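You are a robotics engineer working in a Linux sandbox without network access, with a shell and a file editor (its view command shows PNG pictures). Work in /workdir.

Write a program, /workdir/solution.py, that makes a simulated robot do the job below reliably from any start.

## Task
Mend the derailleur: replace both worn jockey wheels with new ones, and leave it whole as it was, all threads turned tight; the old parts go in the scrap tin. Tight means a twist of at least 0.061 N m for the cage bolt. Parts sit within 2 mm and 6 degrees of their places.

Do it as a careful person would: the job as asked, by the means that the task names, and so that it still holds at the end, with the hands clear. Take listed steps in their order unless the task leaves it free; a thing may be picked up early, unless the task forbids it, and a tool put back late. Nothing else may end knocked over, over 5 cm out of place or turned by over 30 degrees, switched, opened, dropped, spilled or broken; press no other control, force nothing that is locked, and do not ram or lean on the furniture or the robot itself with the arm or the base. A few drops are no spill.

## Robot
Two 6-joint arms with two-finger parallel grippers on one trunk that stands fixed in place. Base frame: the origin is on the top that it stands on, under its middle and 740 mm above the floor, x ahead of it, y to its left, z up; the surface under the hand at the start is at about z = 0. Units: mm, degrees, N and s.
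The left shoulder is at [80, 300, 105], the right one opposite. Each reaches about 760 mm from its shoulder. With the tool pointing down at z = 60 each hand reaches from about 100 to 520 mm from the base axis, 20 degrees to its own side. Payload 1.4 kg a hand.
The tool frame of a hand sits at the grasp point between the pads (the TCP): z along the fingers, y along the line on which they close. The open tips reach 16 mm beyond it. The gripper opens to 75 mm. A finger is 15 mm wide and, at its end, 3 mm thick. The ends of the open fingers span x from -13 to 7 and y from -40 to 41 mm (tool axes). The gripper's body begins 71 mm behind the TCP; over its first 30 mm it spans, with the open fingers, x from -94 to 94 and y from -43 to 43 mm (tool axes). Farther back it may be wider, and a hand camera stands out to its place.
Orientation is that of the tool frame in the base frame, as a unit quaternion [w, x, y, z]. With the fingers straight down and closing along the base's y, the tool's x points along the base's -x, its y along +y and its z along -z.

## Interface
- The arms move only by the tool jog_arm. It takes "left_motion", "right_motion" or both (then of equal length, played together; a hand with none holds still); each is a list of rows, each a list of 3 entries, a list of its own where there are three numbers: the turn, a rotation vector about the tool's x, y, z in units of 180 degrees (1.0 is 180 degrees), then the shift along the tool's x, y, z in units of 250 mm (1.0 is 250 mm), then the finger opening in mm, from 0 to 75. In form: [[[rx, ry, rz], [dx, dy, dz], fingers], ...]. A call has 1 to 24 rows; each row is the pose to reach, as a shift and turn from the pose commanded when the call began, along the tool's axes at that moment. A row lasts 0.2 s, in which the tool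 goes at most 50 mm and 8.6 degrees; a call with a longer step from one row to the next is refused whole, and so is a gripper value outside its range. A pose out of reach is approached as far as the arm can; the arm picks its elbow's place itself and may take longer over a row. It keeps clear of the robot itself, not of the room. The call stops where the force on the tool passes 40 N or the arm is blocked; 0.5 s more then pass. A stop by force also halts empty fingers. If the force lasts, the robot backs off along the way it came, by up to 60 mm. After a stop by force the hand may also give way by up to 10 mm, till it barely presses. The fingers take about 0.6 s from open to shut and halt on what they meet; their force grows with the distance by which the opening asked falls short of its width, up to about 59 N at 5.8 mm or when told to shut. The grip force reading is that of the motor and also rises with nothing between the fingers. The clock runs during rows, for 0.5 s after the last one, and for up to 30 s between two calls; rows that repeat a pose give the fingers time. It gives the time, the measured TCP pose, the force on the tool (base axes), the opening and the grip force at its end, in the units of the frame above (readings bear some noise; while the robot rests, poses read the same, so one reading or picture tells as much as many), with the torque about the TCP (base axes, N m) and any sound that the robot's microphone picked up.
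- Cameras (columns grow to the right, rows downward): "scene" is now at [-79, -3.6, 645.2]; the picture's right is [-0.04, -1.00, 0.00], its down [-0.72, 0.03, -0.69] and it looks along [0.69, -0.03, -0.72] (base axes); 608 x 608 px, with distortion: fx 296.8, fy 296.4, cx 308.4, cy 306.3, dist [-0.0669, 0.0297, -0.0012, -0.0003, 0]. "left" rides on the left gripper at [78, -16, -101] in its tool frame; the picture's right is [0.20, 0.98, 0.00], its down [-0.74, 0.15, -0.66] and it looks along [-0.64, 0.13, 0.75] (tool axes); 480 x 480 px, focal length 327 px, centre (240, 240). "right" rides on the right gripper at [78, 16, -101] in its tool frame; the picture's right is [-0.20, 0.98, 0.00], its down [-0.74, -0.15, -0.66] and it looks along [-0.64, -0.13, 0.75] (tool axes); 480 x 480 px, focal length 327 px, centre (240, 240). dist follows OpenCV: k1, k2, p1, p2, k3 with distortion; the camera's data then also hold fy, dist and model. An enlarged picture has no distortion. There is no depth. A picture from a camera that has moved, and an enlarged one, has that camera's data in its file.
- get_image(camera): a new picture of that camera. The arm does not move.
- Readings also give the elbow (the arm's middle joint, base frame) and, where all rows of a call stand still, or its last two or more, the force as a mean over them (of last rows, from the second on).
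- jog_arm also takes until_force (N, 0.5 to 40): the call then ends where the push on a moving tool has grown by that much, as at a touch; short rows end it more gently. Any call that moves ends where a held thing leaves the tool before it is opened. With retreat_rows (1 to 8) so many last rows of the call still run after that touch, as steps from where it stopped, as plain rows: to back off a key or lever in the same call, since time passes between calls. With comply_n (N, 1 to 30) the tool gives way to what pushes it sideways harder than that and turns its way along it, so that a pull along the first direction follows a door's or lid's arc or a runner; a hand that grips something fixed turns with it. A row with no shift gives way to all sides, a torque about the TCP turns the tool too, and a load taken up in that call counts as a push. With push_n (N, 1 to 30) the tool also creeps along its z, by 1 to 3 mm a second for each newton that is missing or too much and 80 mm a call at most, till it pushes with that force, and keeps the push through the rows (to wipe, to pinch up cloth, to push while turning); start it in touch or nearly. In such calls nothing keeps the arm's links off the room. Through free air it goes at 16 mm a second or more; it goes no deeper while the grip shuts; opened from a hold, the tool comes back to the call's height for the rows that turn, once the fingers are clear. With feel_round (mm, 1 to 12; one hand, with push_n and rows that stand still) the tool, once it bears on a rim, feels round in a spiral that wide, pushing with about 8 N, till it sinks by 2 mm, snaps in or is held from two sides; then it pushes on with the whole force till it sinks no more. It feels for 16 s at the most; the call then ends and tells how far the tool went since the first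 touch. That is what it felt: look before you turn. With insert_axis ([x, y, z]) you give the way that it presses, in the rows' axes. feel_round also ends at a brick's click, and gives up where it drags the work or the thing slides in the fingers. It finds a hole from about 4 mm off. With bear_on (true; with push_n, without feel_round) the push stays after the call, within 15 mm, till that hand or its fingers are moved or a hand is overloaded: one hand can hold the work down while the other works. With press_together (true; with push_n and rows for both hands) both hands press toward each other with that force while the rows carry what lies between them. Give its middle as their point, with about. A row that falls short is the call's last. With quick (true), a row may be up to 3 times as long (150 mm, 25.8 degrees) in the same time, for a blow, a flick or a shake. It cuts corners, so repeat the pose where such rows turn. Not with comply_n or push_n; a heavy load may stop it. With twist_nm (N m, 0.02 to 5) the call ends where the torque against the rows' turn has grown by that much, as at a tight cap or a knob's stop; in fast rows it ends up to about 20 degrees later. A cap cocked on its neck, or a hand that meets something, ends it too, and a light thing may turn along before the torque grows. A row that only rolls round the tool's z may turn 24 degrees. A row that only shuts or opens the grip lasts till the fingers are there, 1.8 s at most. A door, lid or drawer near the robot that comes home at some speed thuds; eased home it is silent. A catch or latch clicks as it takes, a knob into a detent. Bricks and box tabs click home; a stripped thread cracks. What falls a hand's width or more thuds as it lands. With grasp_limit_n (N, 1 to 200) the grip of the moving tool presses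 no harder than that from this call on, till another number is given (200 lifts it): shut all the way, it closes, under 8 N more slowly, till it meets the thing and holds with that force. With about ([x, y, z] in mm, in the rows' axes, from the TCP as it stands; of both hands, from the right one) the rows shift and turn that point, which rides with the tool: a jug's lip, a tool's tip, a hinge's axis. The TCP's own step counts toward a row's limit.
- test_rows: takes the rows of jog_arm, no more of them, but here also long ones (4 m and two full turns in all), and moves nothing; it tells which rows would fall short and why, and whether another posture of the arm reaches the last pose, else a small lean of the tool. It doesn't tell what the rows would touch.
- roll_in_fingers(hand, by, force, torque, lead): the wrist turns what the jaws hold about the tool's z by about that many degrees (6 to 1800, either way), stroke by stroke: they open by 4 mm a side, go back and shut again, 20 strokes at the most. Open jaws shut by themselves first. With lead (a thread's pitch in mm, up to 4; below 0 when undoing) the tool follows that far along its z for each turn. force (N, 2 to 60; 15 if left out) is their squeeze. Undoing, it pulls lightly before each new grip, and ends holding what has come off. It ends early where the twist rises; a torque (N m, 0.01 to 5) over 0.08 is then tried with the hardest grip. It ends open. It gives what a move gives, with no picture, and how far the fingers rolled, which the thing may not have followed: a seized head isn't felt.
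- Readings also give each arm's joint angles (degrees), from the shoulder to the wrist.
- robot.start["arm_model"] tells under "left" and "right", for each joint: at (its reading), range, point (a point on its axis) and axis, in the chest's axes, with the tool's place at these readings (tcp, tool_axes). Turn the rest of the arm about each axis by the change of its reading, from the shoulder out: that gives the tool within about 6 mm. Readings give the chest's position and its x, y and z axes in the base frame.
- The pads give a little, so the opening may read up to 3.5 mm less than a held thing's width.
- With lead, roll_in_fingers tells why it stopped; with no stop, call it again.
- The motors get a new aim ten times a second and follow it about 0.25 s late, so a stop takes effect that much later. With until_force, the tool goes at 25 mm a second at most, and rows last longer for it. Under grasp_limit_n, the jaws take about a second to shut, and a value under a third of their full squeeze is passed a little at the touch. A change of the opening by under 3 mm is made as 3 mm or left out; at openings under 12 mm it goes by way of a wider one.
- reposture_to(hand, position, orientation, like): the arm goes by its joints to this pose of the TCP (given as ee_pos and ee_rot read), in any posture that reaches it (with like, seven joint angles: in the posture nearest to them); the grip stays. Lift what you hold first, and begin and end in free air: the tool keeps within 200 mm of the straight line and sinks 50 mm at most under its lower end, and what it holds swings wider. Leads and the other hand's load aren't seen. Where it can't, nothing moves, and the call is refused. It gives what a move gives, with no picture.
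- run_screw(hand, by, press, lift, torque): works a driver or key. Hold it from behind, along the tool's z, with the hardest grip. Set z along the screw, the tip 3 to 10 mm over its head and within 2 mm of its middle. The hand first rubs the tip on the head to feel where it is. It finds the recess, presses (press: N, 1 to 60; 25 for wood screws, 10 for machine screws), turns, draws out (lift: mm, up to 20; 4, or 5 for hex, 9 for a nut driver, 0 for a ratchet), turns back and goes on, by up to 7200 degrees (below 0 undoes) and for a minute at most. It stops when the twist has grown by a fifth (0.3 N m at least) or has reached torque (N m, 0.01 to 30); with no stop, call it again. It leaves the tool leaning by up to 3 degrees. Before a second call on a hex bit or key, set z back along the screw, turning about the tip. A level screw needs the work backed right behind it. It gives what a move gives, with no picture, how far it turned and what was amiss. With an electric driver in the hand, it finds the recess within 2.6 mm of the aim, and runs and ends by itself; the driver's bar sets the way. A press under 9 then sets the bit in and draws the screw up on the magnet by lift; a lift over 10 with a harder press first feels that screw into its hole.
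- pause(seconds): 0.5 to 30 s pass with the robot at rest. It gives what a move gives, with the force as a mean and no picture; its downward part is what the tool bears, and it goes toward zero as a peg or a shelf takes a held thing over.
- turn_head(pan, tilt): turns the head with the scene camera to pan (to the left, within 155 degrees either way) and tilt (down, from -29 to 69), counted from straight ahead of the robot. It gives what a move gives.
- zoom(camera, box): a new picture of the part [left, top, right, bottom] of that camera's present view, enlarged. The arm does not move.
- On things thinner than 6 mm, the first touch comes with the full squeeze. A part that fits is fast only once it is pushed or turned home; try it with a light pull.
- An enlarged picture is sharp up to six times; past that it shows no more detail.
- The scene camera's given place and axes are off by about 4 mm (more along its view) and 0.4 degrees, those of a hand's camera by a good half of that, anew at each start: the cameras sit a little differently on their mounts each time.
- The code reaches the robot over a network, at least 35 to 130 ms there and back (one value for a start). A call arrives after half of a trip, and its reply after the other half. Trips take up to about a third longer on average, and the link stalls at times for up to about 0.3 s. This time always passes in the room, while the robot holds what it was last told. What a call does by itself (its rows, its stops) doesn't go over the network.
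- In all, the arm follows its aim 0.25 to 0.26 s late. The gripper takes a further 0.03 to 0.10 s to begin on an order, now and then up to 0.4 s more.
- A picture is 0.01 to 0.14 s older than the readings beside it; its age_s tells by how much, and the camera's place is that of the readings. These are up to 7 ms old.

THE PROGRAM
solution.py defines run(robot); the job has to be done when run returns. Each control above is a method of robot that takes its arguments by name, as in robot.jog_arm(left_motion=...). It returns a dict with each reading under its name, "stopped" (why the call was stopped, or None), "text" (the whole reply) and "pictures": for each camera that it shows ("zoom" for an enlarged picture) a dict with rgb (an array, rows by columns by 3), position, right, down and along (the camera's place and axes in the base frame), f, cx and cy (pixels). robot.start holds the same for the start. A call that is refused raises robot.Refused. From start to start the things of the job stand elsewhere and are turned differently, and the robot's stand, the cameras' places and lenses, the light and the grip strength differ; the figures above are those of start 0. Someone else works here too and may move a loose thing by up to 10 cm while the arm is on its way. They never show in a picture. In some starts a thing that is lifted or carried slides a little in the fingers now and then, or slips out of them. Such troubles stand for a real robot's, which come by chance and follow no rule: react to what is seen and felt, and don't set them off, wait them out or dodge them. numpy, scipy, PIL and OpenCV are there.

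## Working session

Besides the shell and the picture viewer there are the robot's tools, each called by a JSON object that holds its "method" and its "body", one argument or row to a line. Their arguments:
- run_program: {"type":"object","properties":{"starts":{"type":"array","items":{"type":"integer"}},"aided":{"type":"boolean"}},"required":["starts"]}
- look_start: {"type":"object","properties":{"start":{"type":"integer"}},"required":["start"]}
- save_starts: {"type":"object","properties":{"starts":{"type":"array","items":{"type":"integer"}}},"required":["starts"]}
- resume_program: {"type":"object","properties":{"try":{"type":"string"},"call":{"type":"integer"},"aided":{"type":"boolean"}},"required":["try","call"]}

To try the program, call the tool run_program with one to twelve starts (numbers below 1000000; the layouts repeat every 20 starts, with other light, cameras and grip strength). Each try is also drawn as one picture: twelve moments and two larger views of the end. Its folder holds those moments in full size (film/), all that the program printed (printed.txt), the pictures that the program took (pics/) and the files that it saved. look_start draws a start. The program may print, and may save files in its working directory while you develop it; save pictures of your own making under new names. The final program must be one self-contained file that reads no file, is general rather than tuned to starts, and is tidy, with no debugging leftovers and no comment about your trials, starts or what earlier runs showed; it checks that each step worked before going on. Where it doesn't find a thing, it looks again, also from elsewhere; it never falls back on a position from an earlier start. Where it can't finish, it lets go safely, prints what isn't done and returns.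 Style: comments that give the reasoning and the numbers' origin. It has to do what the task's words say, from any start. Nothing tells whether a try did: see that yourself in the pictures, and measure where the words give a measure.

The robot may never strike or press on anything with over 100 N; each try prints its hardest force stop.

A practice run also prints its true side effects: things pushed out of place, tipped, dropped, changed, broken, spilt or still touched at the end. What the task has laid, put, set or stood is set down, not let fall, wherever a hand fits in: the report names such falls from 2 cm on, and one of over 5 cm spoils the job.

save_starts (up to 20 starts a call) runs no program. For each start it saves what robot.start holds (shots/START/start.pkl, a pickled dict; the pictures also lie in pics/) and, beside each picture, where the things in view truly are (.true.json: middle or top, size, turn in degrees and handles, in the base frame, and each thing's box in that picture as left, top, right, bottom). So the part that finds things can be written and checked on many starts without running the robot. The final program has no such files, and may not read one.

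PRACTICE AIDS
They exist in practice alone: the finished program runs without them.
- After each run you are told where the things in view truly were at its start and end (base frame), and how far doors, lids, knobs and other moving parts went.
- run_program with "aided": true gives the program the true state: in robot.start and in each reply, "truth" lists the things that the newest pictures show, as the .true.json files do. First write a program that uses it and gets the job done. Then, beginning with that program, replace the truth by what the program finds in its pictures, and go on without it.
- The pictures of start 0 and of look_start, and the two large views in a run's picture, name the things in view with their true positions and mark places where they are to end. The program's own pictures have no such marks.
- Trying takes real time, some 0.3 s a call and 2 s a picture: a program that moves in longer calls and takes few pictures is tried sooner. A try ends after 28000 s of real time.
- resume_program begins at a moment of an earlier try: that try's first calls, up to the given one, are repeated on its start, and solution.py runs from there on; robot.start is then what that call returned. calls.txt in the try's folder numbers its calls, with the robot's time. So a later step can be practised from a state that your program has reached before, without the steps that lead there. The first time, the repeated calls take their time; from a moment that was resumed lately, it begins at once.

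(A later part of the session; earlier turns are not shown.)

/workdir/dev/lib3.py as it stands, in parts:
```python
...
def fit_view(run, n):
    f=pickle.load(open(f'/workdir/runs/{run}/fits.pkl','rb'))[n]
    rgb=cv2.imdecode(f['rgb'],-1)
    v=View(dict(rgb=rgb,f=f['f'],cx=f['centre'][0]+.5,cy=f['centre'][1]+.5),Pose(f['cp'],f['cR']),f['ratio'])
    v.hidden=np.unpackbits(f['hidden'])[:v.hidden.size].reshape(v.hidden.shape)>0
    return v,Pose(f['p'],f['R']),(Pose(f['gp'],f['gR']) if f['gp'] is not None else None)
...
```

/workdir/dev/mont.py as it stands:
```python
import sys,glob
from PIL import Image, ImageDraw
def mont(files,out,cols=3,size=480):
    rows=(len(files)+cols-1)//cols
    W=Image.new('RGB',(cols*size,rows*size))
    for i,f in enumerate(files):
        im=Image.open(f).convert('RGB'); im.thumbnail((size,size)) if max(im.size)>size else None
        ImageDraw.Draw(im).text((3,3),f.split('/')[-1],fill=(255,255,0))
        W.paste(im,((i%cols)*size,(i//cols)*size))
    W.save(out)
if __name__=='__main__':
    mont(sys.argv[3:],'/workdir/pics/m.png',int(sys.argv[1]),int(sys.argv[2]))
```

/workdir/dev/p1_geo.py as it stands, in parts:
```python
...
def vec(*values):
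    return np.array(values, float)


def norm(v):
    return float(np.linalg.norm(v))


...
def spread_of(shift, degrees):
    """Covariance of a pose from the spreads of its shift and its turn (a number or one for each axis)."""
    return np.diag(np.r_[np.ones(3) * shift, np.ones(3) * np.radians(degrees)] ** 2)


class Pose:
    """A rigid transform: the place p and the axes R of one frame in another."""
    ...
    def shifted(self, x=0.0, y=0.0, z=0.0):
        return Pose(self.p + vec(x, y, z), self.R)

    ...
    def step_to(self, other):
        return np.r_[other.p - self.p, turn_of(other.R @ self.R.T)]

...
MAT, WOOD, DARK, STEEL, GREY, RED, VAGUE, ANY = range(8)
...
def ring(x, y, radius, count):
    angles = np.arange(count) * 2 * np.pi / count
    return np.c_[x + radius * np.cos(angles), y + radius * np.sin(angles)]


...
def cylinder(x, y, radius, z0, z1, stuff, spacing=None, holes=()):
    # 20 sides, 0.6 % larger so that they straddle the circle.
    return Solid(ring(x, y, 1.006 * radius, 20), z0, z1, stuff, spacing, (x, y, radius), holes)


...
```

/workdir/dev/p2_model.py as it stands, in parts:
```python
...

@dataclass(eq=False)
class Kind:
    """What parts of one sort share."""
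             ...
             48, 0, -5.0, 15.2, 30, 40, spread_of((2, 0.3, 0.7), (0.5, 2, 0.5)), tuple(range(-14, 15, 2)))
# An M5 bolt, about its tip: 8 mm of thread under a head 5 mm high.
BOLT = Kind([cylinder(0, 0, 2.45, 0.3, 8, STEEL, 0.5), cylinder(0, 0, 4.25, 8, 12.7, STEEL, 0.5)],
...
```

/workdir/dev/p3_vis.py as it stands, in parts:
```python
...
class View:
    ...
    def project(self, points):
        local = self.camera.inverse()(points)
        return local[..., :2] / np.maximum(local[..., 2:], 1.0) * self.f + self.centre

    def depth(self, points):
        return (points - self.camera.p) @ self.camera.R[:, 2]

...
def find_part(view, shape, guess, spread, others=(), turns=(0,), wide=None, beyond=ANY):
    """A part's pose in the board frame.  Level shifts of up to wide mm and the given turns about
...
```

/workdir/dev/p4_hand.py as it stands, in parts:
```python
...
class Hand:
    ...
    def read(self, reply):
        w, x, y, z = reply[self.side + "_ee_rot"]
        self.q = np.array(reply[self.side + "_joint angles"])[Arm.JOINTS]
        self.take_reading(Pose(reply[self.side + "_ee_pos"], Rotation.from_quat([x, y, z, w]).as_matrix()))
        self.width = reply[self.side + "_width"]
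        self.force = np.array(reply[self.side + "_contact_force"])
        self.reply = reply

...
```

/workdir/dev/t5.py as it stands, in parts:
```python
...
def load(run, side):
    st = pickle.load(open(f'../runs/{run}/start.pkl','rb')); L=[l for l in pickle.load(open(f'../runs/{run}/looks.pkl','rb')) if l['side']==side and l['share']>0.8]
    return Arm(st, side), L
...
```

View /workdir/start0/pics/000_scene.png

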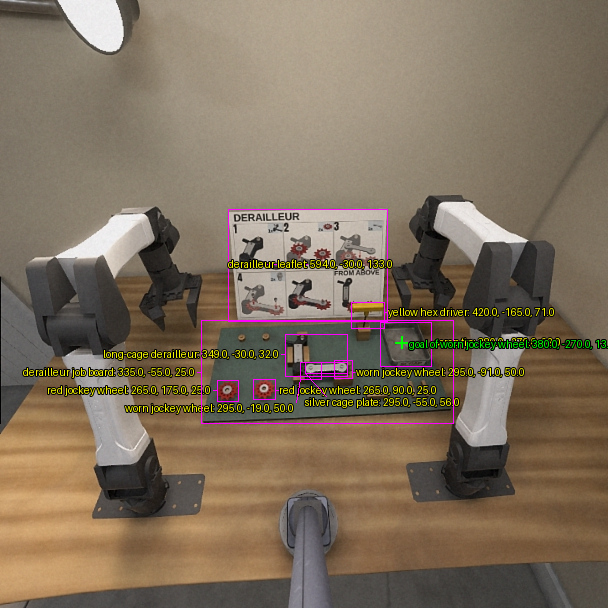

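View /workdir/pics/a.png

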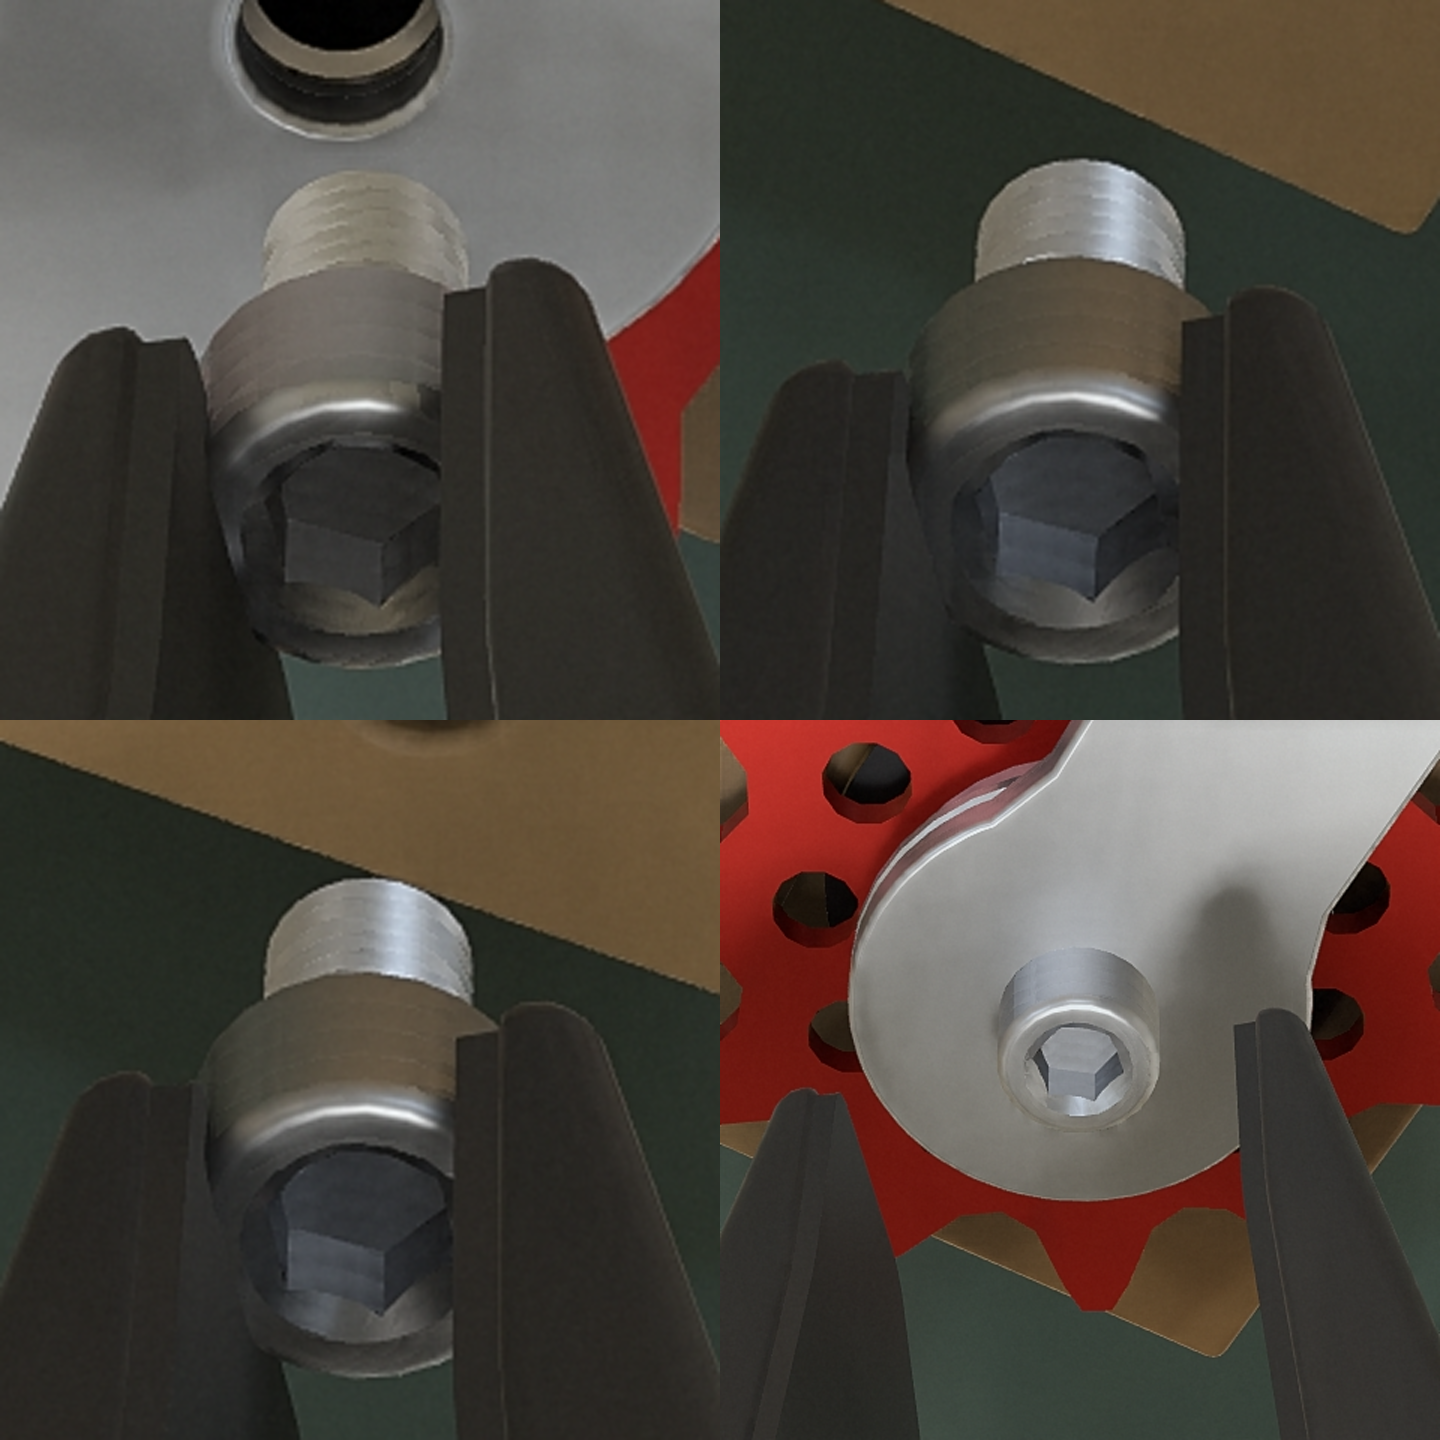

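```bash
cd /workdir; cat runs/023_start0/dev.txt | cut -c1-220 | head -150; ls runs; ls runs/023_start0 | head -20
```

```text
mount right 79 0.86 [0.6  3.08 0.7 ]
mount left 77 0.84 [ 1.73  1.46 -1.8 ]
  fit 0 board 604 0.76 [323.22 -61.68  -3.92] yaw 0.1 tilt 0.6 moved [0. 0. 0.] [0. 0. 0.]
  fit 1 board 614 0.77 [323.39 -61.64  -4.31] yaw 0.1 tilt 0.6 moved [0. 0. 0.] [0. 0. 0.]
  fit 2 tin 98 0.94 [  49.31 -212.39    9.02] yaw 1.4 tilt 0.0 moved [0. 0. 0.] [0. 0. 0.]
bolt hand [('right', array([ -3.86, -47.57, 132.43,  33.31])), ('left', array([  90.13, -166.01, -126.01,  -91.37]))]
stroke 0 r t 55.5 tip [-39.95 -38.75  61.27] yaw 132.2 tilt 0.8 w 6.2 grip 48.4 F [2.7 0.8 0.3] T [-0.01, 0.1, -0.06]  
stroke 180 r t 72.5 tip [-40.51 -35.93  61.6 ] yaw 132.2 tilt 0.2 w 6.2 grip 53.0 F [2.7 2.2 0.3] T [-0.03, 0.05, -0.01]  
stroke 360 r t 88.6 tip [-40.99 -35.37  62.12] yaw 132.6 tilt 0.4 w 6.2 grip 53.6 F [3.  3.  2.1] T [-0.1, 0.17, -0.09]  
stroke 540 r t 105.4 tip [-41.39 -34.95  62.27] yaw 132.5 tilt 0.5 w 6.2 grip 54.5 F [ 3.   2.7 -0.1] T [-0.04, 0.08, -0.05]  
stroke 720 r t 126.0 tip [-40.73 -35.97  62.46] yaw 132.0 tilt 0.0 w 6.2 grip 52.4 F [1.8 1.2 1.4] T [0.02, -0.02, -0.03]  
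stroke 900 r t 142.5 tip [-40.39 -35.83  63.61] yaw 132.1 tilt 0.1 w 6.2 grip 52.7 F [2.4 2.  2.3] T [0.04, 0.08, -0.08]  
bolt hand [('right', array([ -3.86, -38.89, 141.11,  39.55])), ('left', array([  -2.76, -145.92,   34.08, -160.33]))]
bolt hand [('right', array([ -3.86, -38.89, 141.11,  39.55])), ('left', array([  -2.76, -145.92,   34.08, -160.33]))]
stroke 0 r t 171.9 tip [-42.65  37.39  61.11] yaw 141.3 tilt 0.4 w 6.6 grip 48.5 F [2.4 3.2 2.1] T [-0.08, 0.06, -0.07]  
stroke 180 r t 189.6 tip [-41.32  36.03  61.86] yaw 141.2 tilt 0.0 w 6.2 grip 46.6 F [ 0.7 -0.7  0.3] T [0.0, -0.08, -0.05]  
stroke 360 r t 207.5 tip [-41.96  36.56  61.  ] yaw 141.1 tilt 0.5 w 6.6 grip 49.6 F [2.8 2.4 1.2] T [-0.03, 0.06, -0.05]  
stroke 540 r t 224.8 tip [-41.98  36.54  62.91] yaw 140.8 tilt 0.2 w 6.2 grip 52.6 F [1.3 2.5 1.9] T [0.05, 0.06, -0.07]  
stroke 720 r t 242.5 tip [-41.98  36.62  63.64] yaw 141.2 tilt 0.3 w 6.2 grip 52.0 F [3.2 3.9 1.8] T [-0.07, 0.01, -0.04]  
stroke 900 r t 259.1 tip [-41.95  36.65  63.9 ] yaw 141.0 tilt 0.1 w 6.2 grip 53.9 F [2.2 2.7 0.3] T [0.05, 0.08, -0.06]  
stroke 1080 r t 275.5 tip [-42.04  36.6   64.2 ] yaw 141.3 tilt 0.3 w 6.2 grip 52.5 F [1.5 2.3 0.1] T [0.02, 0.06, -0.02]  
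stroke 1260 r t 292.0 tip [-42.01  36.93  64.69] yaw 141.2 tilt 0.5 w 6.2 grip 53.1 F [1.2 1.1 0.9] T [-0.03, 0.09, -0.03]  
stroke 1440 r t 308.4 tip [-42.24  37.39  64.58] yaw 140.9 tilt 0.4 w 6.2 grip 46.5 F [2.4 2.5 0.2] T [-0.06, 0.05, 0.01]  
stroke 1620 r t 328.9 tip [-42.21  37.11  65.32] yaw 140.9 tilt 0.4 w 6.2 grip 52.0 F [1.9 1.8 1.8] T [-0.04, 0.08, -0.06]  
stroke 1800 r t 348.2 tip [-41.9   36.72  65.49] yaw 141.2 tilt 0.2 w 6.2 grip 49.8 F [2.  2.8 0.3] T [0.04, 0.0, -0.04]  
stroke 1980 r t 368.9 tip [-41.73  37.27  64.64] yaw 141.3 tilt 0.4 w 6.6 grip 50.0 F [2.6 2.6 1.1] T [-0.02, 0.01, -0.01]  
stroke 2160 r t 386.8 tip [-42.12  37.72  65.54] yaw 141.2 tilt 0.1 w 6.2 grip 48.9 F [1.1 1.8 1. ] T [-0.07, 0.02, -0.03]  
stroke 2340 r t 405.9 tip [-42.19  37.46  65.15] yaw 141.2 tilt 0.6 w 6.6 grip 50.6 F [2.1 2.5 2.9] T [-0.05, 0.05, -0.03]  
holds left cage bolt [ 1.79  0.   25.49] r t 405.9 tip [-41.43  36.91  65.39] yaw 141.1 tilt 0.6 w 6.6 grip 50.6 F [2.1 2.5 2.9] T [-0.05, 0.05, -0.03]  
  fit 3 held left cage bolt 28 0.85 [ -93.08 -101.71   41.93] yaw -102.0 tilt 3.7 moved [ 0.4   0.14 -0.  ] [ 2.21 -2.7   0.03]
  IN left cage bolt 0 (-0.1 -0.2 sunk 4.6 F-1) home 9.0 [ 0.06  0.52 -1.04]
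DONE left cage bolt [ -94.94 -100.48   19.  ] t 429.6 calls 183 [([239.0, -156.0, 26.0], -169.0, 0), ([294.0, -91.0, 59.0], -78.0, 0)]
bolt hand [('right', array([ -3.86, -47.57, 132.43,  33.31])), ('left', array([  90.13, -166.01, -126.01,  -91.37]))]
bolt hand [('right', array([ -3.86, -47.57, 132.43,  33.31])), ('left', array([  90.13, -166.01, -126.01,  -91.37]))]
stroke 1080 r t 453.2 tip [-41.21 -35.46  62.33] yaw 132.1 tilt 0.2 w 6.6 grip 38.2 F [2.4 2.4 0.4] T [0.0, 0.03, -0.03]  
stroke 1260 r t 472.4 tip [-41.28 -35.53  64.17] yaw 132.0 tilt 0.4 w 6.2 grip 54.3 F [1.6 1.2 2.5] T [0.02, -0.02, -0.05]  
stroke 1440 r t 488.9 tip [-41.56 -35.07  64.89] yaw 132.5 tilt 0.2 w 6.2 grip 53.7 F [1.7 1.5 2.6] T [-0.07, 0.02, -0.03]  
stroke 1620 r t 505.1 tip [-41.   -35.69  64.99] yaw 132.2 tilt 0.1 w 6.2 grip 53.7 F [2.9 1.4 0.4] T [0.02, 0.03, -0.06]  
stroke 1800 r t 521.4 tip [-41.44 -34.86  65.91] yaw 132.3 tilt 0.3 w 6.2 grip 51.8 F [2.2 3.5 2.3] T [-0.16, 0.07, -0.05]  
stroke 1980 r t 537.7 tip [-40.9  -34.5   65.34] yaw 132.6 tilt 0.4 w 6.2 grip 53.3 F [2.1 2.1 2.2] T [-0.04, 0.03, -0.05]  
stroke 2160 r t 554.3 tip [-40.52 -34.49  65.72] yaw 132.6 tilt 0.2 w 6.2 grip 52.0 F [2.  2.4 2.3] T [-0.03, 0.07, -0.07]  
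stroke 2340 r t 570.5 tip [-41.41 -33.9   65.1 ] yaw 132.6 tilt 0.3 w 6.2 grip 46.6 F [1.3 2.4 1.4] T [0.02, 0.08, -0.02]  
holds right cage bolt [ 2.66  0.   25.18] r t 570.5 tip [-41.62 -34.02  65.1 ] yaw 132.7 tilt 0.6 w 6.2 grip 46.6 F [1.3 2.4 1.4] T [0.02, 0.08, -0.02]  
  fit 4 held right cage bolt 24 0.62 [ -94.   -129.03   41.66] yaw -99.8 tilt 0.3 moved [ 0.38  0.29 -0.  ] [-0.02  0.05  0.  ]
  out right cage bolt 0 (0.4 0.1 sunk 0.8 F3) (0.1 0.6 sunk 0.8 F3) (-0.5 1.0 sunk 0.7 F1) (-0.3 1.1 sunk 0.8 F4)
  fit 5 held right cage bolt 26 0.84 [ -95.21 -127.39   41.61] yaw -99.3 tilt 3.8 moved [0.64 0.25 0.08] [ 2.1  -3.11 -0.01]
  out right cage bolt 1 (1.0 1.3 sunk 0.0 F4) (0.8 1.1 sunk -0.1 F2) (0.4 1.3 sunk -0.1 F2) (0.9 1.0 sunk 0.2 F2)
  fit 6 held right cage bolt 28 0.88 [ -96.41 -128.34   41.44] yaw -98.8 tilt 1.1 moved [ 0.09 -0.01  0.01] [ 0.46 -0.72  0.  ]
  out right cage bolt 2 (1.2 1.2 sunk 0.5 F6) (0.8 0.9 sunk 0.3 F4) (0.5 0.8 sunk 0.3 F3) (0.9 0.5 sunk 0.3 F3)
  fit 7 held right cage bolt 27 0.87 [ -93.23 -129.73   41.19] yaw -99.8 tilt 0.7 moved [ 0.02  0.08 -0.08] [ 0.15 -0.27  0.  ]
  out right cage bolt 3 (-0.1 1.4 sunk 0.4 F4) (-0.5 2.0 sunk 0.2 F5) (-0.4 1.4 sunk 0.0 F3) (0.2 1.2 sunk 0.4 F4)
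  fit 8 held right cage bolt 26 0.84 [ -96.61 -127.5    40.83] yaw -98.8 tilt 0.5 moved [ 0.   -0.01  0.01] [ 0.04 -0.07  0.  ]
  out right cage bolt 4 (0.3 -0.3 sunk 0.7 F3) (0.4 -0.6 sunk 0.7 F2) (-0.1 -0.1 sunk 0.7 F3) (0.1 0.0 sunk 0.7 F3)
  fit 9 held right cage bolt 27 0.87 [ -94.87 -131.51   41.68] yaw -99.4 tilt 0.3 moved [ 0.01  0.03 -0.02] [ 0.06 -0.11  0.  ]
  IN right cage bolt 5 (0.4 0.4 sunk 0.6 F2) (0.3 1.2 sunk 0.6 F3) (-1.2 0.1 sunk 2.4 F1) (-0.9 -1.1 sunk 5.2 F-2) home 8.2 [ 0.83 -0.41 -0.19]
DONE right cage bolt [ -94.17 -129.41   19.  ] t 678.0 calls 316 [([239.0, -156.0, 26.0], -169.0, 0), ([240.0, -184.0, 26.0], -177.0, 0)]
CHECKPOINT bolts call 316
choose cage plate [np.float64(1.2), np.float64(91.2)] right [ -84. -215.   24.] (90.0, 90.0)
  fit 10 cage plate 145 0.68 [-39.61   0.77  58.14] yaw -0.9 tilt 0.5 moved [0.39 0.77 0.14] [ 0.42  0.16 -0.88]
  fit 11 cage plate 81 0.73 [-40.01   0.79  58.23] yaw -0.7 tilt 0.5 moved [-0.41  0.03  0.1 ] [0.02 0.01 0.15]
holds cage plate [ 0.09 -0.01  9.78] r t 694.5 tip [-40.03   0.91  53.01] yaw 89.1 tilt 0.3 w 14.8 grip 37.4 F [0.8 0.3 0.5] T [0.0, 0.01, 0.03]  
DONE cage plate [ -82.   -215.03   24.  ] t 713.0 calls 339 [([253.0, -270.0, 22.0], -90.0, 0)]
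choose right worn wheel [np.float64(0.6), np.float64(91.8)] right [  23.82 -213.01   17.  ] (np.float64(82.43447882541636), np.float64(-4.943267000212273))
holds right worn wheel [-1.32 -0.05 11.53] r t 730.1 tip [-40.22 -37.3   46.52] yaw 82.3 tilt 0.2 w 47.2 grip 35.6 F [-2.8 -2.2  0.7] T [0.03, -0.03, -0.03]  
  look 26 right t 742.6 fit 29 0.88 tip [  24.87 -214.33   18.41] surprise [ 0.35 -0.55 -0.81] yaw -5.1 tilt 0.6 chi -4
DONE right worn wheel [  23.2  -214.14   17.  ] t 750.7 calls 360 [([295.0, -19.0, 50.0], -90.0, 0), ([359.0, -269.0, 17.0], -178.0, 0)]
choose left worn wheel [np.float64(0.7), np.float64(91.6)] right [  74.81 -211.76   17.  ] (np.float64(51.10927381153675), np.float64(4.503814692652753))
holds left worn wheel [ 0.17  0.56 10.59] r t 772.4 tip [-39.45  35.78  45.59] yaw 51.0 tilt 0.2 w 46.8 grip 35.1 F [-0.7 -1.6 -0.4] T [0.03, 0.0, 0.03]  
  look 29 right t 786.4 fit 31 0.94 tip [  76.91 -212.72   20.37] surprise [ 0.07 -0.67  0.7 ] yaw 4.5 tilt 0.5 chi -1
DONE left worn wheel [  76.32 -212.13   17.  ] t 793.5 calls 383 [([412.0, -267.0, 17.0], -137.0, 0), ([359.0, -269.0, 17.0], -178.0, 0)]
CHECKPOINT bare call 383
choose right new wheel [np.float64(0.3), np.float64(1.2)] right [-40. -36.  50.] (np.float64(63.48434018421966), np.float64(82.43447882541636))
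  fit 12 post 0 88 1.0 [-39.68 -37.02  56.  ] yaw -0.0 tilt 0.0 moved [ 0.32 -1.02 -0.  ] [ 0. -0. -0.]
  fit 13 right new wheel 204 0.9 [-69.8  145.07  24.87] yaw -8.2 tilt 0.2 moved [ 0.2   0.07 -0.13] [ 0.21 -0.04 -8.2 ]
  fit 14 right new wheel 179 0.89 [-69.5  145.27  24.66] yaw -8.5 tilt 0.3 moved [ 0.3   0.2  -0.21] [-0.06 -0.19 -0.29]
holds right new wheel [-0.55 -0.06  9.12] r t 827.4 tip [-69.83 144.85  18.78] yaw 63.2 tilt 0.5 w 47.2 grip 35.3 F [2.  3.7 0.1] T [-0.03, 0.03, -0.02]  
  fit 15 held right new wheel 178 0.89 [-40.3  -35.89  68.28] yaw 10.9 tilt 0.6 moved [ 0.02  0.09 -0.08] [ 0.19 -0.06  0.04]
  out right new wheel 0 (1.5 -0.2 sunk 0.4 F0) (1.6 0.1 sunk 0.3 F2) (2.2 -0.5 sunk 0.2 F4) (1.7 -0.3 sunk 0.3 F1)
  fit 16 held right new wheel 181 0.89 [-37.85 -39.31  67.45] yaw 10.6 tilt 0.3 moved [ 0.02  0.07 -0.08] [ 0.01 -0.01 -0.05]
  out right new wheel 1 (0.6 0.3 sunk 0.3 F2) (0.5 -0.1 sunk 0.7 F-0) (0.4 -0.0 sunk 0.4 F2) (-0.1 0.1 sunk 0.6 F1)
  fit 17 held right new wheel 178 0.89 [-38.68 -36.91  66.91] yaw 10.8 tilt 0.3 moved [-0.   -0.03  0.1 ] [-0.18 -0.   -0.02]
  out right new wheel 2 (1.1 0.0 sunk 0.1 F1) (0.7 0.5 sunk 0.2 F3) (-0.2 1.4 sunk 0.3 F2) (0.3 0.7 sunk 0.3 F2)
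  fit 18 held right new wheel 181 0.9 [-37.54 -37.74  65.77] yaw 10.6 tilt 0.3 moved [ 0.01  0.04 -0.04] [-0.22  0.   -0.05]
  out right new wheel 3 (1.0 0.1 sunk 0.4 F3) (0.9 0.1 sunk 0.5 F4) (0.3 0.6 sunk 0.4 F4) (-0.3 0.7 sunk 0.6 F1)
  fit 19 held right new wheel 174 0.87 [-40.46 -35.86  65.54] yaw 10.7 tilt 0.5 moved [0.01 0.   0.02] [-0.48  0.1  -0.04]
  IN right new wheel 4 (-0.1 1.1 sunk 3.7 F-0) home 7.5 [0.62 0.34 2.46]
DONE right new wheel [-39.06 -36.68  50.  ] t 926.8 calls 475 [([296.0, -92.0, 50.0], -72.0, 0), ([265.0, 175.0, 25.0], -90.0, 0)]
choose left new wheel [np.float64(90.1), np.float64(0.6)] left [-40.  36.  50.] (np.float64(-34.681993456569046), np.float64(-75.91626417549848))
  fit 20 post 1 86 0.98 [-40.04  36.11  56.  ] yaw -0.0 tilt 0.0 moved [-0.04  0.11  0.  ] [-0. -0. -0.]
  fit 21 left new wheel 218 0.91 [-69.32 229.88  24.77] yaw -8.3 tilt 0.4 moved [ 0.68 -0.12 -0.23] [ 0.36 -0.2  -8.33]
  fit 22 left new wheel 191 0.88 [-69.38 229.35  24.67] yaw -8.1 tilt 0.4 moved [-0.05 -0.54 -0.1 ] [-0.07 -0.07  0.27]
holds left new wheel [ 0.6   0.26 10.41] l t 957.6 tip [-69.05 228.79  20.08] yaw -35.1 tilt 0.2 w 46.8 grip 35.3 F [ 0.4 -1.5  0.4] T [0.04, -0.01, 0.02]  
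  fit 23 held left new wheel 172 0.83 [-38.84  39.55  66.36] yaw -48.9 tilt 0.6 moved [-0.07  0.09  0.18] [0.22 0.14 0.04]
  out left new wheel 0 (0.4 0.4 sunk 0.8 F2) (-0.3 0.0 sunk 0.1 F0) (0.3 0.4 sunk 0.7 F-0) (0.3 -0.0 sunk 0.7 F0)
  fit 24 held left new wheel 172 0.86 [-37.4   39.37  64.46] yaw -48.4 tilt 0.3 moved [-0.01  0.03  0.04] [-0.14 -0.03  0.06]
  IN left new wheel 1 (0.9 0.2 sunk 1.2 F2) (-0.7 -0.8 sunk 0.6 F4) (-0.2 -0.6 sunk 1.8 F1) (-0.6 -0.2 sunk 3.0 F0) home 9.9 [ 0.46 -0.63  0.14]
DONE left new wheel [-39.57  35.48  50.  ] t 1010.4 calls 529 [([296.0, -91.0, 50.0], -72.0, 0), ([296.0, -20.0, 50.0], -131.0, 0)]
CHECKPOINT wheels call 529
choose cage plate [np.float64(1.7), np.float64(90.7)] right [-39.86  -0.45  58.  ] (90.03755245987344, 90.27959959460026)
  fit 25 post 0 77 0.88 [-39.69 -36.82  56.  ] yaw 0.0 tilt 0.0 moved [-0.01  0.2  -0.  ] [-0.  0.  0.]
  fit 26 post 1 88 1.0 [-39.6   35.31  56.  ] yaw 0.0 tilt 0.0 moved [ 0.44 -0.8   0.  ] [ 0. -0.  0.]
  fit 27 cage plate 143 0.7 [ -82.2  -215.86   23.73] yaw -0.4 tilt 0.7 moved [-0.19 -0.83 -0.27] [-0.62  0.38 -0.43]
  fit 28 cage plate 82 0.77 [ -81.91 -215.84   23.42] yaw 0.1 tilt 0.7 moved [ 0.29  0.01 -0.31] [0.64 0.28 0.44]
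holds cage plate [-0.51  0.08 11.1 ] r t 1041.4 tip [ -81.83 -216.34   19.53] yaw 89.9 tilt 0.2 w 14.8 grip 37.7 F [2.1 2.  0.4] T [-0.06, 0.0, 0.0]  
  fit 29 held cage plate 71 0.66 [-40.87  -2.23  64.38] yaw -0.3 tilt 0.2 moved [ 0.16  0.1  -0.23] [ 0.1  -0.02 -0.14]
  out cage plate 0 (-1.3 0.9 sunk 0.6 F1) (-0.6 0.1 sunk 0.7 F1) (-0.5 -0.0 sunk 0.6 F1) (1.7 0.3 sunk 0.6 F0)
  fit 30 held cage plate 79 0.71 [-39.48  -0.93  65.59] yaw 0.1 tilt 0.5 moved [-0.05  0.05 -0.12] [0.46 0.01 0.11]
  IN cage plate 1 (-0.3 1.3 sunk 1.3 F0) home 1.7 [0.32 0.71 0.29]
DONE cage plate [-39.33  -0.04  58.  ] t 1081.1 calls 576 [([295.0, -55.0, 56.0], -90.0, 0)]
CHECKPOINT plated call 576
001_start0
003_start0
004_start0
005_start0
006_start1
006_start2
006_start3
006_start4
007_start0
008_start0
009_start1
009_start13
009_start6
010_start0
010_start6
011_start0
012_start0
013_start0
014_start0
015_start0
016_start0
017_start0
018_start0
019_start0
020_start0
021_start0
022_start0
022_start1
022_start2
023_start0
024_start0
025_start0
026_start0
027_start0
028_start0
calls.txt
ck_bare.pkl
ck_bolts.pkl
ck_plated.pkl
ck_wheels.pkl
dev.txt
film
film.png
fit000.jpg
fit001.jpg
fit002.jpg
fit003.jpg
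fit004.jpg
fit005.jpg
fit006.jpg
fit007.jpg
fit008.jpg
fit009.jpg
fit010.jpg
fit011.jpg
```

```bash
cd /workdir/dev; cat lib2.py; cat > t21.py <<'EOF'
exec(open('/workdir/dev/lib3.py').read())
ims=[]
for run,n in (('025_start0',0),('023_start0',3),('023_start0',4)):
    v,p,g=fit_view(run,n)
    g=Pose(p.p*[1,1,0]+g.p*[0,0,1])
    head=[cylinder(0,0,4.25,8,12.5,STEEL,0.5)]
    c=v.project(g.p+vec(0,0,6)); x0,y0=(c-100).astype(int); S=5
    im=cv2.resize(v.rgb[y0:y0+200,x0:x0+200],None,fx=S,fy=S,interpolation=cv2.INTER_CUBIC)
    im=(255*(im/255.)**.7).astype(np.uint8)
    for r,z,col in ((2.45,0.3,(255,0,0)),(4.25,8,(0,255,0)),(4.25,12.5,(0,128,255))):
        pts=np.c_[ring(0,0,r,60),np.full(60,z)]
        for u in v.project(g(pts)):
            cv2.circle(im,tuple(int(k) for k in ((u-[x0,y0]+.5)*S)),2,col,-1)
    print(v.f, v.f/v.depth(g.p), np.degrees(np.arccos((v.camera.p-g.p)[2]/norm(v.camera.p-g.p))))
    ims.append(im[:,150:850])
cv2.imwrite('/workdir/pics/a.png',np.hstack(ims)[...,::-1])
EOF
python3 t21.py
```

```text
import pickle, glob, json, os
exec(open('/workdir/dev/p1_geo.py').read()); exec(open('/workdir/dev/p2_model.py').read()); exec(open('/workdir/dev/p3_vis.py').read())
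np.set_printoptions(precision=2, suppress=True, linewidth=200)
def zoom_view(run, n, look):
    d=f'/workdir/runs/{run}'; l=pickle.load(open(d+'/looks.pkl','rb'))[look]
    j=json.load(open(f'{d}/pics/{n:03d}_zoom.json')); j['rgb']=cv2.imread(f'{d}/pics/{n:03d}_zoom.png')[...,::-1].copy()
    v=View(j,Pose(l['p'],l['R'])); v.tool=v.camera@Pose(l['mp'],l['mR']).inverse(); v.hide_fingers(v.tool,l['width']); return v
def rectify(v, c, z, half=28, s=14):
    g=(np.arange(2*half*s)+.5)/s-half; X,Y=np.meshgrid(g,g)
    P=np.stack([c[0]-Y,c[1]-X,np.full_like(X,z)],-1); u=v.project(P).astype(np.float32)
    return cv2.remap(v.rgb,u[...,0],u[...,1],cv2.INTER_CUBIC)
1964.5 13.38780059233357 33.0564397058082
1964.5 13.391484940152466 33.16787244788885
1964.5 13.461472708895974 33.00785730983396
```

View /workdir/pics/a.png

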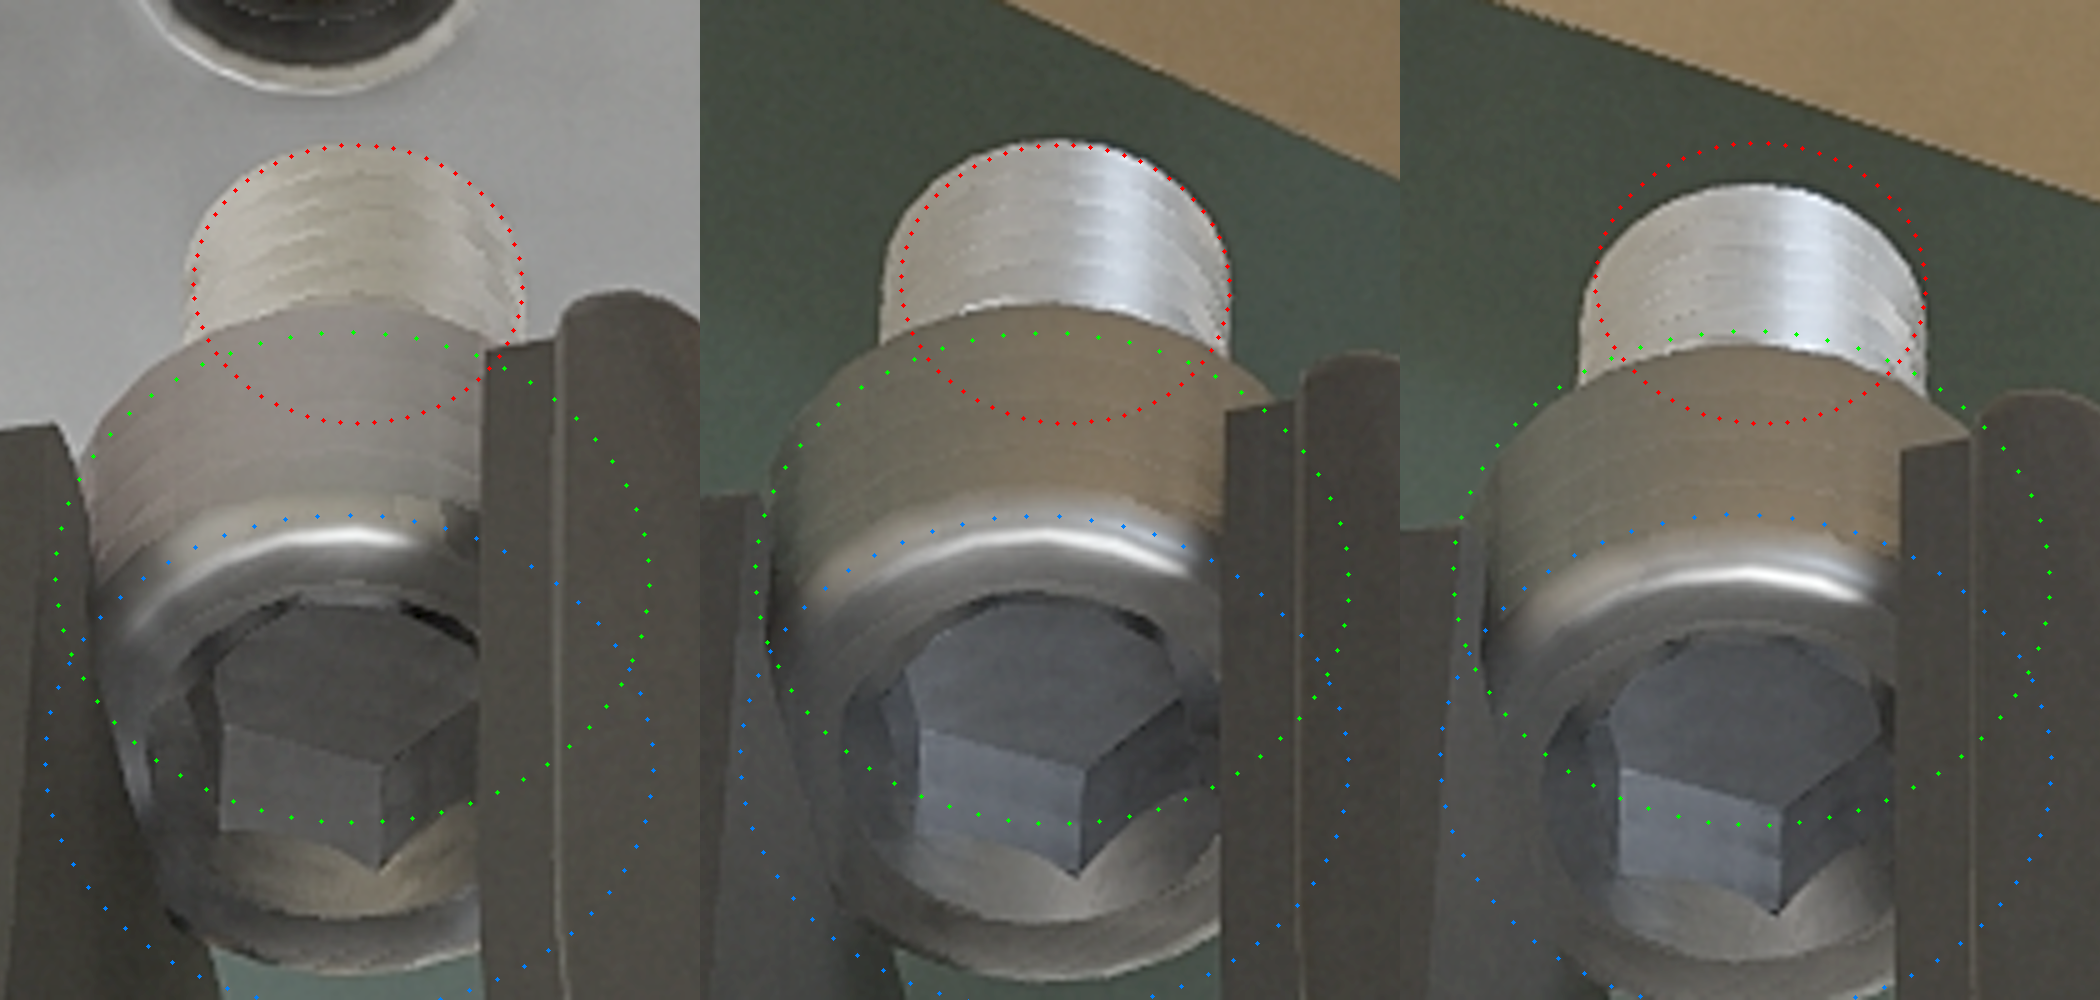

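```bash
cd /workdir/dev; cat > t21.py <<'EOF'
exec(open('/workdir/dev/lib3.py').read())
views=[(r,n) for r in ('025_start0','023_start0') for n,f in enumerate(pickle.load(open(f'/workdir/runs/{r}/fits.pkl','rb'))) if 'bolt' in f['name']]
V=[fit_view(*k) for k in views]
for zt,zh in ((1.05,12.0),(1.05,11.8),(.9,11.8),(1.2,11.8),(1.05,11.6)):
    shape=[cylinder(0,0,2.52,zt,8,STEEL,0.4),cylinder(0,0,4.25,8,zh,STEEL,0.5)]
    out=[]
    for v,p,g in V:
        g=Pose(p.p*[1,1,0]+g.p*[0,0,1]); a=(v.camera.p-g.p)*[1,1,0]; a/=norm(a); b=np.cross([0,0,1],a)
        fit=max((find_part(v,shape,g,spread_of((1,1,.01),(2,2,.01)),wide=w) for w in (None,2.5)),key=lambda f:f.agreeing)
        d=g.step_to(fit.pose); out.append('%d/%.2f x%.2f t%.1f'%(fit.agreeing,fit.share,d[:3]@a,np.degrees(d[3:]@b)))
    print(zt,zh,' | '.join(out))
EOF
python3 t21.py; grep -n "held\|hop\|home" /workdir/runs/025_start0/dev.txt | cut -c1-200
```

```text
1.05 12.0 31/0.94 x0.44 t0.1 | 35/1.00 x0.78 t-3.9 | 32/0.97 x0.45 t-2.9 | 32/1.00 x0.45 t-1.9 | 41/1.00 x0.59 t-2.7 | 39/1.00 x-0.24 t-1.6 | 37/1.00 x0.45 t-1.9 | 37/1.00 x0.51 t-4.5 | 38/1.00 x0.54 t-4.3 | 35/0.92 x0.43 t-3.1 | 36/1.00 x0.48 t-3.6
1.05 11.8 34/0.97 x0.48 t-1.0 | 33/0.94 x0.74 t-3.0 | 33/1.00 x0.47 t-3.6 | 28/0.88 x0.43 t-1.3 | 39/0.93 x0.64 t-4.2 | 38/0.97 x-0.27 t-0.9 | 37/1.00 x0.42 t-1.2 | 35/0.95 x0.48 t-3.6 | 38/1.00 x0.49 t-2.9 | 32/0.84 x0.39 t-2.0 | 31/0.86 x0.30 t1.2
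0.9 11.8 33/0.97 x0.35 t-0.2 | 33/0.94 x0.70 t-4.2 | 33/1.00 x0.39 t-3.6 | 29/0.91 x0.35 t-1.4 | 39/0.93 x0.51 t-3.3 | 38/0.95 x-0.32 t-2.1 | 38/0.97 x0.37 t-2.4 | 37/0.97 x0.35 t-2.7 | 37/1.00 x0.38 t-2.3 | 38/1.00 x0.37 t-3.9 | 30/0.83 x0.21 t1.8
1.2 11.8 34/0.97 x0.60 t-1.8 | 34/0.97 x0.82 t-2.8 | 29/0.88 x0.50 t-2.0 | 31/0.97 x0.55 t-2.5 | 40/0.95 x0.61 t-0.9 | 38/1.00 x-0.13 t-1.8 | 36/0.97 x0.54 t-1.7 | 35/0.95 x0.54 t-2.7 | 36/0.95 x0.60 t-3.5 | 32/0.86 x0.37 t0.7 | 32/0.86 x0.39 t0.8
1.05 11.6 33/0.94 x0.51 t-2.0 | 33/0.97 x0.59 t1.0 | 28/0.90 x0.32 t1.0 | 27/0.84 x0.43 t-1.2 | 39/0.91 x0.61 t-3.4 | 39/1.00 x-0.25 t-1.5 | 37/0.97 x0.47 t-2.4 | 37/0.93 x0.30 t1.2 | 33/0.87 x0.48 t-2.6 | 36/0.95 x0.31 t0.2 | 34/0.89 x0.33 t0.3
11:  fit 0 held right cage bolt 24 0.89 [-39.89 -37.36  69.14] yaw -0.5 tilt 3.9 moved [-0.35  0.56 -0.03] [ 2.62  2.41 -0.02]
19:   hop right cage bolt [0. 0.] [ 0.05 -0.21 -0.35] F 2 t 1117
28:   hop right cage bolt [0. 0.] [ 0.55  0.05 -2.46] F 1 t 1132
30:  home right cage bolt [ 0.75 -0.38  0.68]
32:  fit 1 held right cage bolt 28 1.0 [-41.19 -35.99  67.61] yaw -0.6 tilt 2.0 moved [-0.43  0.05 -0.38] [ 0.95  0.81 -0.01]
47:   hop right cage bolt [0. 0.] [ 0.92 -0.2   0.21] F 2 t 1156
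56:   hop right cage bolt [0. 0.] [-0.69 -0.42 -2.78] F 0 t 1171
58:  home right cage bolt [ 0.12 -0.17  0.44]
60:  fit 2 held right cage bolt 27 1.0 [-37.96 -37.06  68.38] yaw -0.7 tilt 1.2 moved [-0.07  0.09 -0.06] [ 0.75  0.64 -0.  ]
70:   hop right cage bolt [0. 0.] [-0.39  0.04 -2.37] F 1 t 1188
72:  home right cage bolt [ 0.36 -0.34  0.67]
74:  fit 3 held right cage bolt 28 1.0 [-40.08 -34.84  69.33] yaw -0.3 tilt 0.8 moved [-0.18  0.09 -0.16] [0.23 0.11 0.01]
86:   hop right cage bolt [0. 0.] [-0.44  0.39 -3.11] F 1 t 1208
88:  home right cage bolt [ 0.25 -0.6   0.45]
```

```bash
cd /workdir/dev; python3 - <<'EOF'
import re
s=open('p2_model.py').read()
old=s[s.index("# An M5 bolt"):s.index("@dataclass(eq=False)\nclass Part")]
new='''# An M5 bolt, about its tip: 8 mm of thread, the first of them chamfered, under a head 5 mm high.
# The head's rounded top shows no sure edge, so the bolt's tilt is not sought.
BOLT = Kind([cylinder(0, 0, 2.52, 1.05, 8, STEEL, 0.4), cylinder(0, 0, 4.25, 8, 8, STEEL, 0.5), cylinder(0, 0, 4.1, 8.2, 12.5, VAGUE)],
            [cylinder(0, 0, 5, 0, 13, VAGUE)], 8, 13, 9.6, 6.2, 19, 60, spread_of((1, 0.15, 0.3), 0.01), hover=12)


'''
open('p2_model.py','w').write(s.replace(old,new))
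EOF
cat > t21.py <<'EOF'
exec(open('/workdir/dev/lib3.py').read())
views=[(r,n) for r in ('025_start0','023_start0') for n,f in enumerate(pickle.load(open(f'/workdir/runs/{r}/fits.pkl','rb'))) if 'bolt' in f['name']]
V=[fit_view(*k) for k in views]
for v,p,g in V:
    g=Pose(p.p*[1,1,0]+g.p*[0,0,1]); a=(v.camera.p-g.p)*[1,1,0]; a/=norm(a); b=np.cross([0,0,1],a); out=[]
    for off in (-2,-1,0,1,2,3):
        g2=g.shifted(*(a*off))
        fit=max((find_part(v,BOLT.shape,g2,spread_of((1,1,.01),.01),wide=w) for w in (None,2.5)),key=lambda f:f.agreeing)
        d=g.step_to(fit.pose); out.append('%d/%.2f x%.2f y%.2f'%(fit.agreeing,fit.share,d[:3]@a,d[:3]@b))
    print(' | '.join(out))
EOF
python3 t21.py; sed -n 1,12p /workdir/runs/023_start0/calls.txt; grep -c . /workdir/runs/023_start0/calls.txt; ls /workdir/runs/023_start0/pics | head; cat /workdir/runs/023_start0/printed.txt | head
```

```text
21/0.91 x0.44 y0.06 | 21/0.91 x0.44 y0.06 | 21/0.91 x0.44 y0.06 | 21/0.91 x0.44 y0.06 | 21/0.91 x0.44 y0.06 | 26/1.00 x6.62 y0.78
21/1.00 x0.63 y-0.09 | 21/1.00 x0.63 y-0.09 | 21/1.00 x0.63 y-0.09 | 21/1.00 x0.63 y-0.09 | 21/1.00 x0.63 y-0.09 | 21/1.00 x0.63 y-0.09
18/0.95 x0.34 y-0.03 | 19/1.00 x0.34 y-0.03 | 19/1.00 x0.35 y-0.03 | 19/1.00 x0.35 y-0.03 | 19/1.00 x0.35 y-0.03 | 18/1.00 x4.96 y-1.67
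18/1.00 x0.38 y-0.02 | 18/1.00 x0.38 y-0.02 | 18/1.00 x0.38 y-0.02 | 18/1.00 x0.39 y-0.02 | 18/1.00 x4.94 y-0.37 | 18/1.00 x4.94 y-0.37
28/1.00 x0.48 y0.11 | 28/1.00 x0.48 y0.11 | 28/1.00 x0.48 y0.11 | 28/1.00 x0.48 y0.11 | 28/1.00 x0.48 y0.11 | 28/1.00 x0.48 y0.11
26/1.00 x-0.31 y0.08 | 26/1.00 x-0.31 y0.08 | 26/1.00 x-0.30 y0.08 | 26/1.00 x-0.30 y0.08 | 26/1.00 x-0.30 y0.08 | 10/0.36 x1.73 y1.45
28/1.00 x0.37 y0.10 | 28/1.00 x0.37 y0.10 | 28/1.00 x0.37 y0.10 | 28/1.00 x0.37 y0.10 | 28/1.00 x0.37 y0.10 | 28/1.00 x0.38 y0.10
24/1.00 x0.34 y0.05 | 24/1.00 x0.34 y0.05 | 24/1.00 x0.34 y0.05 | 24/1.00 x0.34 y0.05 | 24/1.00 x0.34 y0.05 | 24/1.00 x0.35 y0.05
22/1.00 x0.38 y0.08 | 22/1.00 x0.38 y0.08 | 22/1.00 x0.38 y0.08 | 22/1.00 x0.38 y0.08 | 22/1.00 x0.38 y0.08 | 22/1.00 x0.38 y0.08
21/0.95 x0.31 y0.07 | 21/0.95 x0.31 y0.07 | 22/1.00 x0.31 y0.07 | 22/1.00 x0.32 y0.07 | 22/1.00 x0.32 y0.07 | 22/1.00 x0.32 y0.07
22/1.00 x0.34 y0.07 | 22/1.00 x0.34 y0.07 | 22/1.00 x0.34 y0.07 | 22/1.00 x0.34 y0.07 | 22/1.00 x0.34 y0.07 | 22/1.00 x0.35 y0.07
1 0.4 s zoom
2 4.5 s jog_arm
3 7.9 s jog_arm
4 8.0 s zoom
5 13.4 s jog_arm
6 13.5 s get_image
7 17.8 s jog_arm
8 17.9 s get_image
9 23.5 s jog_arm
10 24.4 s jog_arm
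11 28.0 s jog_arm
12 28.1 s get_image
576
000_left.json
000_left.png
000_right.json
000_right.png
000_scene.json
000_scene.png
001_zoom.json
001_zoom.png
005_zoom.json
005_zoom.png
```

```bash
cd /workdir/dev; python3 dev/mont.py 2>/dev/null; cd /workdir; python3 dev/mont.py 3 640 runs/023_start0/look026.jpg runs/023_start0/look029.jpg runs/023_start0/look023.jpg runs/023_start0/look010.jpg runs/023_start0/look024.jpg runs/023_start0/fit002.jpg
```

```text
(no output)
```

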